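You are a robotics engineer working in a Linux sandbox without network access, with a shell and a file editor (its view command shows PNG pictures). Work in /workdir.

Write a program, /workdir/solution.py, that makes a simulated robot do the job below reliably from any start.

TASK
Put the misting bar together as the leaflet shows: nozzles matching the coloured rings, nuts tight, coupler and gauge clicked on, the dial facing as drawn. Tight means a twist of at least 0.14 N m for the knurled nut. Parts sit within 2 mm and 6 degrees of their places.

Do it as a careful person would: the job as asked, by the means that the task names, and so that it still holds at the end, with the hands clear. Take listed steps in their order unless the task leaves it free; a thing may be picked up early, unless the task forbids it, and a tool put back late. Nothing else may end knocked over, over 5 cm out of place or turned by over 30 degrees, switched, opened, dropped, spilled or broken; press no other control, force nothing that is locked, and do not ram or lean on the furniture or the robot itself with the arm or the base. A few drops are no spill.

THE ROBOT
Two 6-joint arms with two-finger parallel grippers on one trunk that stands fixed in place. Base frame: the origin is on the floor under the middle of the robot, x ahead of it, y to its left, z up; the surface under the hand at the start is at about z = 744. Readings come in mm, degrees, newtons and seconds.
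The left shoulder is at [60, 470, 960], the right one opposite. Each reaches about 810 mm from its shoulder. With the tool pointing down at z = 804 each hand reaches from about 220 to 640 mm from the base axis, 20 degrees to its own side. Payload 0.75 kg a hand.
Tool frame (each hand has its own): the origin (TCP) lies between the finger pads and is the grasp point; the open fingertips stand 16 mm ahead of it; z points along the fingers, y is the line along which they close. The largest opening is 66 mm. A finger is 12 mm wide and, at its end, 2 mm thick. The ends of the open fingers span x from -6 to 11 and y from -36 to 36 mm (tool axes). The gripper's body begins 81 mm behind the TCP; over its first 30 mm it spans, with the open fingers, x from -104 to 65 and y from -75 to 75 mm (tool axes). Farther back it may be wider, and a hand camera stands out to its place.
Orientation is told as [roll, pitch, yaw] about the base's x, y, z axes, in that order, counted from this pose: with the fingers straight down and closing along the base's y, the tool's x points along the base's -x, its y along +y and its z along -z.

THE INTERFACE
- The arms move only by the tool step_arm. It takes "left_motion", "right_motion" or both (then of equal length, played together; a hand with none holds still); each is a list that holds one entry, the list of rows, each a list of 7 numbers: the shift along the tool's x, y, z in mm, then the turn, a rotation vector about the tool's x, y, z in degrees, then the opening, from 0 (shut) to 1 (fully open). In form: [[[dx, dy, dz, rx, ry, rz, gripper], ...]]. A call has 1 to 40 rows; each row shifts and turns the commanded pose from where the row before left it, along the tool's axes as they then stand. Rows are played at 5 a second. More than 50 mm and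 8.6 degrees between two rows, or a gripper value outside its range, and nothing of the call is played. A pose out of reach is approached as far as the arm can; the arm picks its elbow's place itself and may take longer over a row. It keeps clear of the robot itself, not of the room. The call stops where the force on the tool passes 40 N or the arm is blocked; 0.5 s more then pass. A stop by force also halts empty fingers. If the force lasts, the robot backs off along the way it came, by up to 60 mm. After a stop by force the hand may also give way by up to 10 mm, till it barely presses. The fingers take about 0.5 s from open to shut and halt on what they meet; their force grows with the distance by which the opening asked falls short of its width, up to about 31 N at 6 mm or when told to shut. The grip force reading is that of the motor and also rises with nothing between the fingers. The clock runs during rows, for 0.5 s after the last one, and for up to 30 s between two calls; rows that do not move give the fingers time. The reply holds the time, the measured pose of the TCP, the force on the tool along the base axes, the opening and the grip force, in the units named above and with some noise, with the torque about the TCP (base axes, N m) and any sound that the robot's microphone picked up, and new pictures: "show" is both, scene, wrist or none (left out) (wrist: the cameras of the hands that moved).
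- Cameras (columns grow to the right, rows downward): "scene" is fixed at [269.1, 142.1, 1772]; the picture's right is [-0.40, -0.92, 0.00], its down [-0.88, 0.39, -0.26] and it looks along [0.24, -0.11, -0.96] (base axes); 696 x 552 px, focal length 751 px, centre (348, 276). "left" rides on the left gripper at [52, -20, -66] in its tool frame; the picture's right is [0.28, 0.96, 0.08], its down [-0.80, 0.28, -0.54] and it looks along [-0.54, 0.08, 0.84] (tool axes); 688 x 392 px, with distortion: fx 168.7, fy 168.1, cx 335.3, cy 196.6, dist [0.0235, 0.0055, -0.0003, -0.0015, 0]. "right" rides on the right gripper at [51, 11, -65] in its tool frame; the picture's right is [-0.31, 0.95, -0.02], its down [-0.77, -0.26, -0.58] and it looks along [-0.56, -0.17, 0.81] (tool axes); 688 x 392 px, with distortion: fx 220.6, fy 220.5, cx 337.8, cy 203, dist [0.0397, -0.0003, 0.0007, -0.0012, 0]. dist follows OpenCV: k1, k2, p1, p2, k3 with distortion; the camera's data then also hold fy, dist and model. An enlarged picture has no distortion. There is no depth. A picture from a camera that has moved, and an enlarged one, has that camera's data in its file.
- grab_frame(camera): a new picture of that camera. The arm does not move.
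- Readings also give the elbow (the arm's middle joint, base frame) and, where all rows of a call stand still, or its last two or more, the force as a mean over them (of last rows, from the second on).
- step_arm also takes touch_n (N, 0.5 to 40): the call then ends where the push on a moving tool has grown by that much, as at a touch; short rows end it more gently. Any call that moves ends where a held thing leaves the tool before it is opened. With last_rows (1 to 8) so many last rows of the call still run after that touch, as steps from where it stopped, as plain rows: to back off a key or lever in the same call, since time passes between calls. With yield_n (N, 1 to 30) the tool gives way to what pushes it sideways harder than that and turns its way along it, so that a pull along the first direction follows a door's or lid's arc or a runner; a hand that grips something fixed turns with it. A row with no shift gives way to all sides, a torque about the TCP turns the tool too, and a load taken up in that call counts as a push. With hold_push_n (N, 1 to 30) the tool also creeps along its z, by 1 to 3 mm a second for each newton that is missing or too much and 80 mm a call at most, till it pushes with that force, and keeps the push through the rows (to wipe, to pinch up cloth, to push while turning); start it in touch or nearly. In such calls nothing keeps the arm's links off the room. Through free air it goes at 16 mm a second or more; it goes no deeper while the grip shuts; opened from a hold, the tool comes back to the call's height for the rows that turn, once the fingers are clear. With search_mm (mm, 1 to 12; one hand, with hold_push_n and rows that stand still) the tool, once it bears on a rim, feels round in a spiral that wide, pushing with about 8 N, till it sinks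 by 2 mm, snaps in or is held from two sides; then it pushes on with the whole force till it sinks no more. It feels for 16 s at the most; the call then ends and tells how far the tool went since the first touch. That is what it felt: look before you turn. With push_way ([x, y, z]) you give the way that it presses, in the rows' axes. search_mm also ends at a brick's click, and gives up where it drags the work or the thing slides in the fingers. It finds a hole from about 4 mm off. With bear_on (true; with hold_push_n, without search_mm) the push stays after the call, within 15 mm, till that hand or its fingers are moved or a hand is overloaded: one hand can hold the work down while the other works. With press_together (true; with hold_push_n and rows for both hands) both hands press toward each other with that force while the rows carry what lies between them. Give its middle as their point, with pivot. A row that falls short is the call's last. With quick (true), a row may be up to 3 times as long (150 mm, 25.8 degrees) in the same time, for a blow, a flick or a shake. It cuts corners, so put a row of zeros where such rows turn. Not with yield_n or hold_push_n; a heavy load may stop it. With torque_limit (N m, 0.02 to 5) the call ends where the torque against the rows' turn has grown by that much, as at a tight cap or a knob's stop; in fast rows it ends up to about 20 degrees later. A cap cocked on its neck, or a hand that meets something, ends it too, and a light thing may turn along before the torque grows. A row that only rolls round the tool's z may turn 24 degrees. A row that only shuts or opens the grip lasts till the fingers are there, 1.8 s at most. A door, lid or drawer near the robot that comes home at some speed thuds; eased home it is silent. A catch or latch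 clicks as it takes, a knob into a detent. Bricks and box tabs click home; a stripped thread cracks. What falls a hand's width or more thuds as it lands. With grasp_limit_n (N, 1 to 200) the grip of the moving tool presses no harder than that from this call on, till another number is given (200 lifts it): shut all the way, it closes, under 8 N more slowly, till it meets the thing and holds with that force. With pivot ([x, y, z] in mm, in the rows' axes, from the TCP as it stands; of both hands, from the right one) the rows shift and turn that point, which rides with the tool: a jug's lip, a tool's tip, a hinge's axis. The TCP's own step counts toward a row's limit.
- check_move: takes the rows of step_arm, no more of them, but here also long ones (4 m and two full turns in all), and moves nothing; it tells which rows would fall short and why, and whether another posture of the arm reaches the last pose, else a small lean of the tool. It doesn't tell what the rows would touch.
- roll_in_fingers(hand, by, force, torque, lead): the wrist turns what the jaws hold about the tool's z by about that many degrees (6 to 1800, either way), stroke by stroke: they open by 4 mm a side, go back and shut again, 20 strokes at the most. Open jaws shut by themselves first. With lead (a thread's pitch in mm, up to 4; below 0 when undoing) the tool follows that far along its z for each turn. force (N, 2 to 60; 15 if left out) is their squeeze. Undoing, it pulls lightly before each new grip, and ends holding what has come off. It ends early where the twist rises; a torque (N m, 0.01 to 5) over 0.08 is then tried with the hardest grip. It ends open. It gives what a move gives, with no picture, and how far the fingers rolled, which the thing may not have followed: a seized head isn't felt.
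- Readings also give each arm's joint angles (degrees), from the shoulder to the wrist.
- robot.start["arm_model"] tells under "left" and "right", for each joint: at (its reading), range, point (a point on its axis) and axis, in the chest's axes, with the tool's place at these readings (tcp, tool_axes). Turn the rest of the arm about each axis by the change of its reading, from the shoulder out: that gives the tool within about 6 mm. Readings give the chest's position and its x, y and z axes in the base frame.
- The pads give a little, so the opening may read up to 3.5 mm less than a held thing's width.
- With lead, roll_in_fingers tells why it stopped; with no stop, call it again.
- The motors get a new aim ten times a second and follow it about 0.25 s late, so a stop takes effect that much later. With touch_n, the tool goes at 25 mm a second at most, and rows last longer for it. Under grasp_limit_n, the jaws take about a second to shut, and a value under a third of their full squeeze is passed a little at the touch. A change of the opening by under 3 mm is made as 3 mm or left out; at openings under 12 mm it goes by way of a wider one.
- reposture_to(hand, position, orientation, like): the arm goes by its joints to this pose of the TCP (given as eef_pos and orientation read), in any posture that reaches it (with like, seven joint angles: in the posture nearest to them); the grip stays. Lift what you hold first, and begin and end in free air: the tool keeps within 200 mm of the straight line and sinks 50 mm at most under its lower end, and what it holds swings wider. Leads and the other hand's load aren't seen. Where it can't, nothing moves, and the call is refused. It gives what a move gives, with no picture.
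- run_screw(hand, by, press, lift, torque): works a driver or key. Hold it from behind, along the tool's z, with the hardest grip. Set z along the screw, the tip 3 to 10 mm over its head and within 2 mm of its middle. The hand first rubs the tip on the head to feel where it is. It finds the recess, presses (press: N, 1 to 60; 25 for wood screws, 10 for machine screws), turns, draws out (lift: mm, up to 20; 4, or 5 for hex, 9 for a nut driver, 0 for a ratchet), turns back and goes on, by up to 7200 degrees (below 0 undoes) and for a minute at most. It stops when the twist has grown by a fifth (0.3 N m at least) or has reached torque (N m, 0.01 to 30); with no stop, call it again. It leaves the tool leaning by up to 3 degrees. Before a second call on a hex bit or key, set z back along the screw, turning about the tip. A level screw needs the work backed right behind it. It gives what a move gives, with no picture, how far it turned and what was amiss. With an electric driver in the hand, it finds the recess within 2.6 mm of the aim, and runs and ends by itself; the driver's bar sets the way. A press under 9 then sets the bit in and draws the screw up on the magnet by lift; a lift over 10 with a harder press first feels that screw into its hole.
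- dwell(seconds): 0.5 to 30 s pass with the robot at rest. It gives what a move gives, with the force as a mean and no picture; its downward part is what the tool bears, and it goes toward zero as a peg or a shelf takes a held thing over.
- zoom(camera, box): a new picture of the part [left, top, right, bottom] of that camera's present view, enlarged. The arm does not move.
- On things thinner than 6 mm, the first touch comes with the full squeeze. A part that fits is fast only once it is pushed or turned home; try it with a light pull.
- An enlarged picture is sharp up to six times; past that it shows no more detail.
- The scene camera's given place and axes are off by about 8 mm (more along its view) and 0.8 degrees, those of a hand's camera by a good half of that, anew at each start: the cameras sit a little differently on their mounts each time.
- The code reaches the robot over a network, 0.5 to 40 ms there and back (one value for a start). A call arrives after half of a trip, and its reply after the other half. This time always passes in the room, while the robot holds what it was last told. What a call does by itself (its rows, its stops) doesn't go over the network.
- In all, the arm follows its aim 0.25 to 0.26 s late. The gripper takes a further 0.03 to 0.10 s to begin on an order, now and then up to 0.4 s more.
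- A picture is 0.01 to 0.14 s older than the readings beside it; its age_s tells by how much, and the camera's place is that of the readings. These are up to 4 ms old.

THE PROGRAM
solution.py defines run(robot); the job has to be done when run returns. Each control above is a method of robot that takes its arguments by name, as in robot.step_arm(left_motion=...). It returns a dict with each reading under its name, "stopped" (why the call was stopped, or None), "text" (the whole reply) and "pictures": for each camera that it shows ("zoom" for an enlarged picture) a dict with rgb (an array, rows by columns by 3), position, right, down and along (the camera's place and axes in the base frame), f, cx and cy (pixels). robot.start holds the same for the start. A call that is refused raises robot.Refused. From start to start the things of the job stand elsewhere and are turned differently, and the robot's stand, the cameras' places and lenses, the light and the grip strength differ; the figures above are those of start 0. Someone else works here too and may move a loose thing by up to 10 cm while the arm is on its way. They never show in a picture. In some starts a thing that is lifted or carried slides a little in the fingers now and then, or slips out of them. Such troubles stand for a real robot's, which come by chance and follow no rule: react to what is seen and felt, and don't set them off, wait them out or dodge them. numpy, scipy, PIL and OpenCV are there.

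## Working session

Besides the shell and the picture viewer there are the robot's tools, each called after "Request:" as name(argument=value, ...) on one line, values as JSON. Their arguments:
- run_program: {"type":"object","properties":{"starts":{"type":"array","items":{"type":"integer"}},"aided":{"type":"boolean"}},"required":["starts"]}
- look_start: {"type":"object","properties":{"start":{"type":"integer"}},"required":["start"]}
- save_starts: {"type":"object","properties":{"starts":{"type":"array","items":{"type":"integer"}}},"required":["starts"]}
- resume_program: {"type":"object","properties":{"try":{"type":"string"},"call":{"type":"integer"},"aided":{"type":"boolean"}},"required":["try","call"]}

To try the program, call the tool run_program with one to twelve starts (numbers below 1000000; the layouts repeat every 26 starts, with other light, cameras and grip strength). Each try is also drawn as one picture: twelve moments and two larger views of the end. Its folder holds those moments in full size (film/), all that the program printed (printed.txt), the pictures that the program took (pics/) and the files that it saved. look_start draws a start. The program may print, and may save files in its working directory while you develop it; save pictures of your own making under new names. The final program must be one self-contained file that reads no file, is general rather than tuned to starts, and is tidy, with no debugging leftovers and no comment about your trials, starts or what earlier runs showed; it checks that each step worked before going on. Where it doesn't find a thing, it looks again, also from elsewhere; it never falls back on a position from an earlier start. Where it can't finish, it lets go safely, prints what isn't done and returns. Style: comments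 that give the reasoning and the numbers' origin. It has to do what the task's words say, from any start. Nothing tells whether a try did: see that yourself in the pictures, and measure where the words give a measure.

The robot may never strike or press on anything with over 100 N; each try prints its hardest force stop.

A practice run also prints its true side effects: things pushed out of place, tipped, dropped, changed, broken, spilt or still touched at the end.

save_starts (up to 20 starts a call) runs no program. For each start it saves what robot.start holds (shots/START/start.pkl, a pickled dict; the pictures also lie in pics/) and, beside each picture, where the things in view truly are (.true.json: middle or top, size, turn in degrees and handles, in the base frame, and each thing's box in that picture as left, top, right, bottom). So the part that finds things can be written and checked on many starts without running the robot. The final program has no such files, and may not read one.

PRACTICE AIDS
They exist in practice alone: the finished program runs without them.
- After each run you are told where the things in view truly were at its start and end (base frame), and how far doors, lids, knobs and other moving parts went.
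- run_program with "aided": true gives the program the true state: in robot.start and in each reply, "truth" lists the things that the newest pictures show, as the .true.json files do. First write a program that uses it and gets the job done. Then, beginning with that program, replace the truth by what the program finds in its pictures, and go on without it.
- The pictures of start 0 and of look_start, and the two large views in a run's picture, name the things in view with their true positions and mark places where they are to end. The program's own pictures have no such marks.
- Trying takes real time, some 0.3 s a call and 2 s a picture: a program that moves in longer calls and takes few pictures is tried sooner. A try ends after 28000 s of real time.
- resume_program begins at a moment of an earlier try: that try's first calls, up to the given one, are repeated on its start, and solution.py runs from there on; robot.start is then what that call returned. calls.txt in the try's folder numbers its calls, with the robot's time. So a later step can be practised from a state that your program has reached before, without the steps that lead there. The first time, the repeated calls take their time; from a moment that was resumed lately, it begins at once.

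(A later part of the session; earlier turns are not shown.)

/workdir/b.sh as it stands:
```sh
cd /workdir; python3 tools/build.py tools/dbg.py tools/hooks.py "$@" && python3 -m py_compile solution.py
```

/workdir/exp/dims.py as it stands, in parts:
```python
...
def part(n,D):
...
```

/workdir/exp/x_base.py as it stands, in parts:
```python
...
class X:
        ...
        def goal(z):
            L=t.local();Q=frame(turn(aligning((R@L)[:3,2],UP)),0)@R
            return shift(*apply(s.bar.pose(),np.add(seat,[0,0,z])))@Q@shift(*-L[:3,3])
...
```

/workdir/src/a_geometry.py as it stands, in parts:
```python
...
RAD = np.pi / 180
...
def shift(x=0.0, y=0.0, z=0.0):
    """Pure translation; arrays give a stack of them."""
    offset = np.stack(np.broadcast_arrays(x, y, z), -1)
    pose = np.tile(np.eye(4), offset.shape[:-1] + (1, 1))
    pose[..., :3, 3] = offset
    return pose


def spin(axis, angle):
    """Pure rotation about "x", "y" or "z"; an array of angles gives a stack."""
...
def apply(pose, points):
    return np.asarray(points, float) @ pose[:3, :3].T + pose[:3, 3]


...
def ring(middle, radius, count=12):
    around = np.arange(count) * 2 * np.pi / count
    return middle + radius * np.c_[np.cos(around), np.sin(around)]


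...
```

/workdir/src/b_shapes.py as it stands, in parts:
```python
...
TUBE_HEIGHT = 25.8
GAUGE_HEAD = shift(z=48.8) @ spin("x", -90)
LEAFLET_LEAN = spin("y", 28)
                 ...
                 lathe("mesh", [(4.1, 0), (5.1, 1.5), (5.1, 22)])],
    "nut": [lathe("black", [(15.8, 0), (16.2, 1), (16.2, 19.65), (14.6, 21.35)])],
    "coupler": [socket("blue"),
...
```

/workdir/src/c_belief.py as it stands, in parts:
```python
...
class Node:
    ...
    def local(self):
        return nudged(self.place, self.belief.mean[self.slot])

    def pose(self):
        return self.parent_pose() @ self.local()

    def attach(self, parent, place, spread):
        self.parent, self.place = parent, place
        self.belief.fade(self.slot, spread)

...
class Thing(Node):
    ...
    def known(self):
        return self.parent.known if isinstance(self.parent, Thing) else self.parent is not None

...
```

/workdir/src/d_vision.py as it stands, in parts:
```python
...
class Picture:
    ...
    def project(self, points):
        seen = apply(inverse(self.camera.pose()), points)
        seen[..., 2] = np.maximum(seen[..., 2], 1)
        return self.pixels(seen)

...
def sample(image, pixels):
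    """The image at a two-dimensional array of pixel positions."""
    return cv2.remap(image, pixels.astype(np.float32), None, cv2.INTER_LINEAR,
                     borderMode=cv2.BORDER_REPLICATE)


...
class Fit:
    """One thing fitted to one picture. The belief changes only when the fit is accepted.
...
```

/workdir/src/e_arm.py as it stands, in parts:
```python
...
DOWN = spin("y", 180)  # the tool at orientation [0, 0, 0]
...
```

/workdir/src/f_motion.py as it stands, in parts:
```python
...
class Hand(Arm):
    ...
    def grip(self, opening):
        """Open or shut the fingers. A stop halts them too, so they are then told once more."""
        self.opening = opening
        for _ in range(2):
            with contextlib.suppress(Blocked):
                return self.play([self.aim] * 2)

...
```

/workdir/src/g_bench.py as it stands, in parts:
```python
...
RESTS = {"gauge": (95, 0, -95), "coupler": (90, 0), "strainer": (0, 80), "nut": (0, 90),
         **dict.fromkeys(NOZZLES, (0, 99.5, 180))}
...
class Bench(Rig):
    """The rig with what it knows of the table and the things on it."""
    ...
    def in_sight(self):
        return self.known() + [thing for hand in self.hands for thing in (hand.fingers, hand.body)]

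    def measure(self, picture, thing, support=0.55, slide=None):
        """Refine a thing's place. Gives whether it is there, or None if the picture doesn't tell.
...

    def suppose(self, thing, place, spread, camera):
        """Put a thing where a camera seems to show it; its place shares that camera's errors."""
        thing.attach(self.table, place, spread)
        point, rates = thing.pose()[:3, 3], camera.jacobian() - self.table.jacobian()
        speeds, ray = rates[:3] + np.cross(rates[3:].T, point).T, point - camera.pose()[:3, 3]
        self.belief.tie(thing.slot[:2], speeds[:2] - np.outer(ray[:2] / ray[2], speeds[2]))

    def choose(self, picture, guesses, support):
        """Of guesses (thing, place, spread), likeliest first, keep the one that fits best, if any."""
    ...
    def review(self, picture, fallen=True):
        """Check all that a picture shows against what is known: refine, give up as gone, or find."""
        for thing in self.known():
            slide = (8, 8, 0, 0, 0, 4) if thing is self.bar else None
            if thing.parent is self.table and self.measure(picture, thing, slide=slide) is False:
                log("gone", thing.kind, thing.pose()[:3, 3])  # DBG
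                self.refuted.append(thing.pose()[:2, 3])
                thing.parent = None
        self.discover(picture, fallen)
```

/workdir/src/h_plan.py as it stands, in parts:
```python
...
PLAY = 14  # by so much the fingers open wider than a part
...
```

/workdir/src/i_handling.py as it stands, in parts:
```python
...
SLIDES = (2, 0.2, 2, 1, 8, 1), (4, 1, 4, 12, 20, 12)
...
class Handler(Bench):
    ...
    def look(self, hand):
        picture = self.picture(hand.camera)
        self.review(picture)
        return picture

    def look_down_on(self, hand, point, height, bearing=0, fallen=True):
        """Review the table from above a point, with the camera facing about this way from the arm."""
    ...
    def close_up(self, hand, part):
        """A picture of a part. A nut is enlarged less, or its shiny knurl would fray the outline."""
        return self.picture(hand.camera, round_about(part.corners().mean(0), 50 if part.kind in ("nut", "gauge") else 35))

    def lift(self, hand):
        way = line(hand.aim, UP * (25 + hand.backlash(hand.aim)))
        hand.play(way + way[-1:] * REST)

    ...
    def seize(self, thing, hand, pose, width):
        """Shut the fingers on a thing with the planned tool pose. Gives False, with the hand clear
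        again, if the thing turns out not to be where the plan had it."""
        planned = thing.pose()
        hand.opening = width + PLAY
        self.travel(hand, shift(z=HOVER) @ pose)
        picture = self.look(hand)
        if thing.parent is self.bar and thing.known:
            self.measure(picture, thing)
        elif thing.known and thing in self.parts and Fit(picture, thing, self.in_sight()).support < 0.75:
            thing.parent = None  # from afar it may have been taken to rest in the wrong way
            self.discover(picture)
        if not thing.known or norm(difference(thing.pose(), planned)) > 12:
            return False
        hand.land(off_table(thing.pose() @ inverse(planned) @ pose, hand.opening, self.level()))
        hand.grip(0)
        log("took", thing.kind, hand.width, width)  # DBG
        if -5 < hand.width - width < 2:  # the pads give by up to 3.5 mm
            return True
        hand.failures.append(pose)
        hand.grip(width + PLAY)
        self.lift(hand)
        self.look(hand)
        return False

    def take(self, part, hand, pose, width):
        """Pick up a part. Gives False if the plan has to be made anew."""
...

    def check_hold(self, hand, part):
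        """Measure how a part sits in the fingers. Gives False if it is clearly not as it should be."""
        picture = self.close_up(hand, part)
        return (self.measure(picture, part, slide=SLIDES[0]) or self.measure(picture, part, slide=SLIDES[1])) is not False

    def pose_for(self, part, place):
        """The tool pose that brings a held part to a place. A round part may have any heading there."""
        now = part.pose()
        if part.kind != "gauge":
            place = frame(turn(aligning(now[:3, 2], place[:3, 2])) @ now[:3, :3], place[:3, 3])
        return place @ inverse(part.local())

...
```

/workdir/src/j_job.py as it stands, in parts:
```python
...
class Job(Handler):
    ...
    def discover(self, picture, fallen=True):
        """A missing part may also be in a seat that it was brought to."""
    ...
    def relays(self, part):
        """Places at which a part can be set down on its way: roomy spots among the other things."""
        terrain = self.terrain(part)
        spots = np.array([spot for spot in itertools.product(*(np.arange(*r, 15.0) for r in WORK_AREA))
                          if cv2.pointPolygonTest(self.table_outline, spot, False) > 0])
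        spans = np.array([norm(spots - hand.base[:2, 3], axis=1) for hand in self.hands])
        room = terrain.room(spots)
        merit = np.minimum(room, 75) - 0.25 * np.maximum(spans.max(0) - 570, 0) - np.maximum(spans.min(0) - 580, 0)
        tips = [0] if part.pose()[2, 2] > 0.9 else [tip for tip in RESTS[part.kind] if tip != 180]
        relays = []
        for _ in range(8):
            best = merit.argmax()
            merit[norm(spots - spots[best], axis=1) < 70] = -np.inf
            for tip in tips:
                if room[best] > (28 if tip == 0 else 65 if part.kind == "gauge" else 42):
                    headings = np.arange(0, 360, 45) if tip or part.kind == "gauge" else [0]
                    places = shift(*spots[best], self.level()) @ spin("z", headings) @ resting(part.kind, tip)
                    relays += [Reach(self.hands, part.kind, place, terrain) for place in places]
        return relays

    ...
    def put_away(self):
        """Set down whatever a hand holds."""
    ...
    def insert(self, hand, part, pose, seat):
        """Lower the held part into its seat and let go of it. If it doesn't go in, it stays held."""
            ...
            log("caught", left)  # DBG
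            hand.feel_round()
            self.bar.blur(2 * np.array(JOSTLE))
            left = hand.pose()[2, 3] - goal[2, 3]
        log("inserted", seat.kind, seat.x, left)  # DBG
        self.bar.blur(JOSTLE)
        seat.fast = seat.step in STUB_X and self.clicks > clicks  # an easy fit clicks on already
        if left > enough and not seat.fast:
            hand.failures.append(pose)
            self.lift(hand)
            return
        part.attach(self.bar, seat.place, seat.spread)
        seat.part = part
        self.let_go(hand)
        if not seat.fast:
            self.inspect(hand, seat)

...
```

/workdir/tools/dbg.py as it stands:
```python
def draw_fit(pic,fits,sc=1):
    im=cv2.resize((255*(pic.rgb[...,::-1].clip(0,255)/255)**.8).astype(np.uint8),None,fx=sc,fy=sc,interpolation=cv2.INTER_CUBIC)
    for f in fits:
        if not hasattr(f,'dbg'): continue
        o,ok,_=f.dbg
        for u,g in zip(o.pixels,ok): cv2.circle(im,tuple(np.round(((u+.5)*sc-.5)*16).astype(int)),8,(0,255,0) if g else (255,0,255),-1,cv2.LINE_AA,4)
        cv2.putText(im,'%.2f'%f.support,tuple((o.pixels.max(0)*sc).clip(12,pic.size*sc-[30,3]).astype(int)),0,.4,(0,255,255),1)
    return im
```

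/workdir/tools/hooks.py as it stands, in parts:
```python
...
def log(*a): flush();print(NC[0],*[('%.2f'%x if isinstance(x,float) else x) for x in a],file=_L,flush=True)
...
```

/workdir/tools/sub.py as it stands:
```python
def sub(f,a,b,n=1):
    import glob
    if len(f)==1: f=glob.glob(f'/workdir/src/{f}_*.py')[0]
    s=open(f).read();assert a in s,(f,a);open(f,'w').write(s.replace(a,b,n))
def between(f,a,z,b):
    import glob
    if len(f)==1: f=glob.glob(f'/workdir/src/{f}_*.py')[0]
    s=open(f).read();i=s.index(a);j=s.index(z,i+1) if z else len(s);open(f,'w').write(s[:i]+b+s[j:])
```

View /workdir/v/a.png

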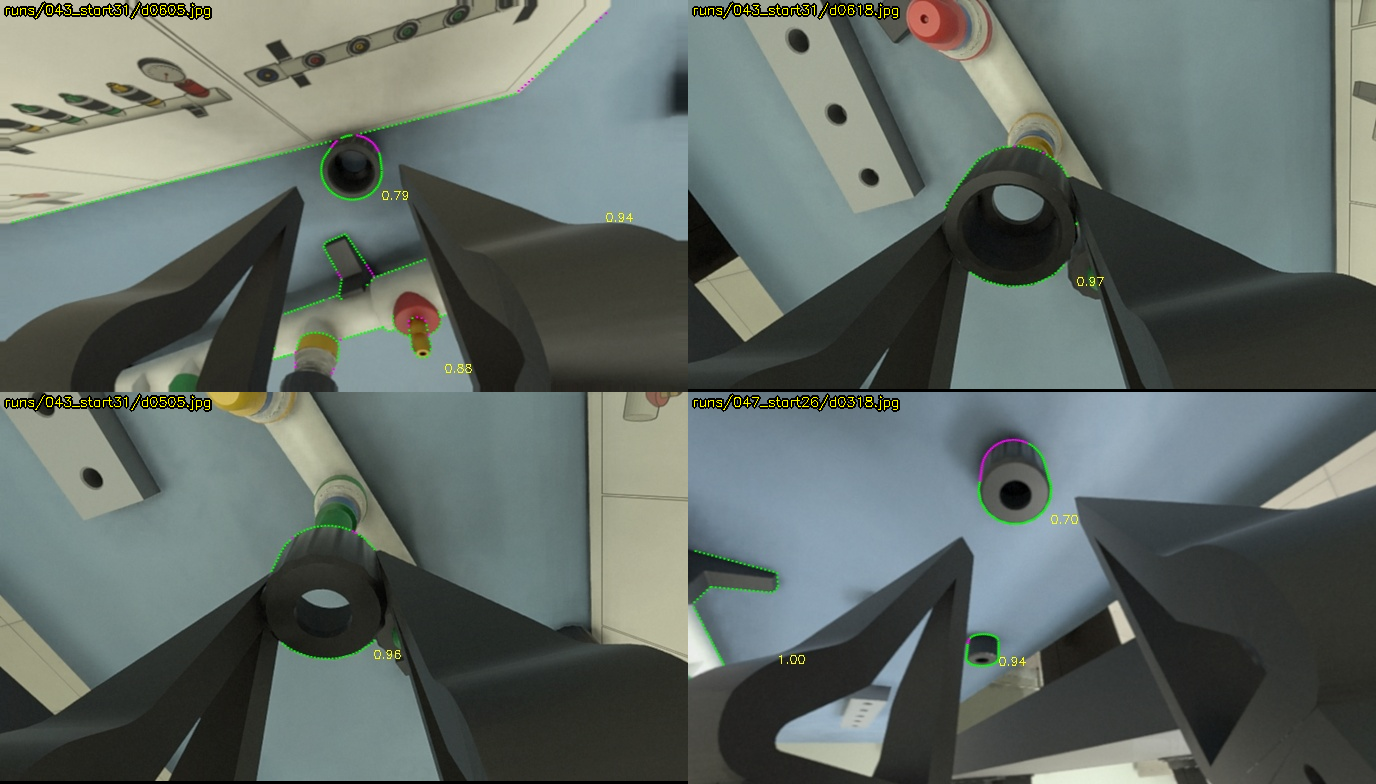

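```bash
cd /workdir && cat src/a_geometry.py | sed -n 1,93p && python3 - <<'E'
import sys; sys.path.insert(0,'tools')
from sub import *
sub('g','''                self.refuted.append(thing.pose()[:2, 3])
                thing.parent = None
        self.discover(picture, fallen)''','''                self.refute(thing)
        self.discover(picture, fallen)

    def refute(self, thing):
        self.refuted.append(thing.pose()[:2, 3])
        thing.parent = None

    def reconsider(self, picture, part):
        """A part that fits poorly from near by may have been mistaken from afar, or only lie in shade."""
        place, count = part.local(), len(self.known())
        if Fit(picture, part, self.in_sight()).support < 0.75:
            part.parent = None
            self.discover(picture)
            if len(self.known()) < count:
                self.choose(picture, [(part, place, (2, 2, 0, 0, 0, 2))], 0.58)''')
sub('i','''        elif thing.known and thing in self.parts and Fit(picture, thing, self.in_sight()).support < 0.75:
            thing.parent = None  # from afar it may have been taken to rest in the wrong way
            self.discover(picture)
''','''        elif thing.known and thing in self.parts:
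            self.reconsider(picture, thing)
''')
sub('i','''        hand.grip(width + PLAY)
        self.lift(hand)
        self.look(hand)
''','''        hand.grip(width + PLAY)
        self.lift(hand)
        if thing.parent is self.table and thing in self.parts:
            self.refute(thing)
        self.look(hand)
''')
sub('g','''    def suppose(self, thing, place, spread, camera):''','''    def upside_down(self, picture, nut):
        """Whether a nut's top shows the rim of its wide bore rather than that of the nozzle's hole."""
        circles = [np.insert(ring(0, radius + side, 24), 2, NUT_HEIGHT, axis=1) for radius in NUT_RIMS for side in (-1.5, 1.5)]
        shades = sample(picture.tone, picture.project(apply(nut.pose(), circles)))[..., 0]
        hole, bore = np.median(np.abs(shades[::2] - shades[1::2]), axis=1)
        log("rims", "%.3f %.3f" % (hole, bore))  # DBG
        return bore > 1.5 * hole + 0.02

    def suppose(self, thing, place, spread, camera):''')
sub('b','''GAUGE_HEAD =''','''NUT_HEIGHT = 21.35
NUT_RIMS = (7.6, 12.4)  # radii of the holes in a nut's top and bottom
GAUGE_HEAD =''')
sub('b','(14.6, 21.35)])]','(14.6, NUT_HEIGHT)])]')
between('i','    def check_hold','    def pose_for','''    def check_hold(self, hand, part):
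        """Measure how a part sits in the fingers. Gives False if it is clearly not as it should be."""
        picture = self.close_up(hand, part)
        there = self.measure(picture, part, slide=SLIDES[0]) or self.measure(picture, part, slide=SLIDES[1])
        if there and part.kind == "nut" and part.pose()[2, 2] > 0.9 and self.upside_down(picture, part):
            log("UPSIDE DOWN")  # DBG
            part.attach(hand, part.local() @ shift(z=NUT_HEIGHT) @ spin("y", 180), (0.5,) * 6)
            return False
        return there is not False

''')
sub('j','''        tips = [0] if part.pose()[2, 2] > 0.9 else [tip for tip in RESTS[part.kind] if tip != 180]
''','''        tilt = np.arccos(np.clip(part.pose()[2, 2], -1, 1)) / RAD
        tips = [tip for tip in RESTS[part.kind] if abs(tip) < tilt + 60]  # never farther from upright
''')
E
cat exp/drop.py tools/summ.py; bash b.sh
```

```text
import collections
import contextlib
import functools
import itertools

import cv2
import numpy as np
from scipy.optimize import linear_sum_assignment
from scipy.spatial import ConvexHull
from scipy.spatial.transform import Rotation

# ----------------------------------------------------------------------------------------------
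# Geometry. Lengths are in mm, angles in degrees, poses are 4x4 matrices (or stacks of them).
# ----------------------------------------------------------------------------------------------

RAD = np.pi / 180
UP = np.array([0.0, 0.0, 1.0])
norm = np.linalg.norm


def shift(x=0.0, y=0.0, z=0.0):
    """Pure translation; arrays give a stack of them."""
    offset = np.stack(np.broadcast_arrays(x, y, z), -1)
    pose = np.tile(np.eye(4), offset.shape[:-1] + (1, 1))
    pose[..., :3, 3] = offset
    return pose


def spin(axis, angle):
    """Pure rotation about "x", "y" or "z"; an array of angles gives a stack."""
    angle = np.asarray(angle, float) * RAD
    i, j = {"x": (1, 2), "y": (2, 0), "z": (0, 1)}[axis]
    pose = np.tile(np.eye(4), angle.shape + (1, 1))
    pose[..., i, i] = pose[..., j, j] = np.cos(angle)
    pose[..., j, i] = np.sin(angle)
    pose[..., i, j] = -np.sin(angle)
    return pose


def frame(axes, origin):
    pose = np.eye(4)
    pose[:3, :3], pose[:3, 3] = axes, origin
    return pose


def inverse(pose):
    return np.linalg.inv(pose)


def apply(pose, points):
    return np.asarray(points, float) @ pose[:3, :3].T + pose[:3, 3]


def turn(vector):
    """Rotation matrix of a rotation vector."""
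    return cv2.Rodrigues(np.asarray(vector, float) * RAD)[0]


def turn_vector(axes):
    return Rotation.from_matrix(axes).as_rotvec(degrees=True)


def nudged(pose, by):
    """The pose shifted by by[:3] and turned by by[3:] about its own origin (outer axes)."""
    return frame(turn(by[3:]) @ pose[:3, :3], pose[:3, 3] + by[:3])


def difference(goal, pose):
    """The nudge that takes pose to goal."""
    return np.r_[goal[:3, 3] - pose[:3, 3], turn_vector(goal[:3, :3] @ pose[:3, :3].T)]


def ring(middle, radius, count=12):
    around = np.arange(count) * 2 * np.pi / count
    return middle + radius * np.c_[np.cos(around), np.sin(around)]


def heading(vector):
    return np.arctan2(vector[..., 1], vector[..., 0]) / RAD


def wrap(angle):
    return (angle + 180) % 360 - 180


def angle_between(a, b):
    return np.arctan2(norm(np.cross(a, b)), np.dot(a, b)) / RAD


def aligning(a, b):
    """Smallest rotation vector that takes direction a to direction b."""
    axis = np.cross(a, b)
    return axis / max(norm(axis), 1e-9) * angle_between(a, b)
_take=Job.take;_CNT=collections.Counter();_RNG=[]
DROPS={'strainer':(2,),'nozzle':(2,5),'nut':(2,5),'coupler':(1,),'gauge':(1,)}
def _t(self,part,hand,pose,width):
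    if not _RNG: _RNG.append(np.random.default_rng(int(self.level()*1000)))
    ok=_take(self,part,hand,pose,width);k=part.kind.split()[-1];_CNT[k]+=ok
    if ok and _CNT[k] in DROPS[k]:
        r=_RNG[0];by=(self.bar.pose()[:3,3]-hand.pose()[:3,3])*r.uniform(.1,.6);by[2]=r.uniform(10,50)
        g=shift(*by)@hand.pose()
        if np.isfinite(pose_costs(hand,(shift(z=-15)@g)[None],50,self.terrain()))[0]: self.travel(hand,g)
        else: hand.nudge(UP*30)
        hand.nudge(np.r_[0,0,5,r.normal(size=2)*14,0],20)
        log('DROP',part.kind,part.pose()[:3,3]);hand.grip(hand.width+8);raise Blocked('test drop')
    return ok
Job.take=_t
"""python3 tools/summ.py RUNPREFIX : only the unusual events of each log"""
import sys,glob,re,numpy as np
num=lambda s:[float(x) for x in re.findall(r'-?\d+\.?\d*',s)]
for d in sorted(glob.glob(f'/workdir/runs/{sys.argv[1]}*')):
    out=[];st=0;nips=[]
    for l in open(d+'/log.txt'):
        l=re.sub(r' +',' ',l.strip()).replace('[ ','[').replace(' ]',']');w=l.split()
        if len(w)<2: continue
        k=w[1];v=num(l)
        if k=='took' and -3.5<v[-2]-v[-1]<0.5: continue
        if k=='inserted' and -1.5<v[-1]<2: continue
        if k=='seated' and 'True' in l and max(map(abs,v[1:4]))<1.5: continue
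        if k=='landed' and v[1]==0 and np.hypot(v[2],v[3])<2.8: continue
        if k=='landed' and np.hypot(v[2],v[3])<2.8: continue
        if k=='LEG' and float(re.search(r'cost (\S+)',l)[1])<17: continue
        if k=='stroke': st+=1;continue
        if k=='nip': nips.append('%d:%.2f'%(len(v)-1,max(v[1:])));continue
        if k=='press': last=l;continue
        if k=='TEXT' and l.endswith(('heard: snap','heard: snap |')): out.append(w[0]+' snap@'+(last.split()[2] if 'last' in dir() else '?'));continue
        if k=='TEXT' and ('stopped in row' in l and 'heard' not in l or 'short by 0.0 mm' in l): continue
        if k in('see','land','sink','SAVED') or k=='landed' and v[1]==0: continue
        l=l.replace('; the commanded pose is now the measured one','').replace(' (the readings are from after the stop)','')
        out.append(l[:150])
    print('==',d.split('/')[-1],'strokes',st,*nips);print(' ; '.join(out)[:int(sys.argv[2]) if len(sys.argv)>2 else 1500])
```

```bash
cd /workdir && python3 - <<'E'
import sys; sys.path.insert(0,'tools')
from sub import *
sub('j','''        tips = [tip for tip in RESTS[part.kind] if abs(tip) < tilt + 60]  # never farther from upright
''','''        rests = RESTS[part.kind] + (180,) * (part.kind == "nut")
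        tips = [tip for tip in rests if abs(tip) < tilt + 60]  # never farther from upright
''')
sub('j','''            hand.failures.append(pose)
            self.lift(hand)
            return
        part.attach(self.bar, seat.place, seat.spread)''','''            hand.failures.append(pose)
            self.lift(hand)
            if seat.step == "nut":  # it hides the nozzle, which may have come off
                self.put_away()
                self.look_down_on(hand, goal[:3, 3], 160)
            return
        part.attach(self.bar, seat.place, seat.spread)''')
E
bash b.sh && sed -i "s/if k in('see','land','sink','SAVED')/if k=='rims' and v[1]>1.5*v[2]: continue\n        if k in('see','land','sink','SAVED')/" tools/summ.py
```

```text
(no output)
```

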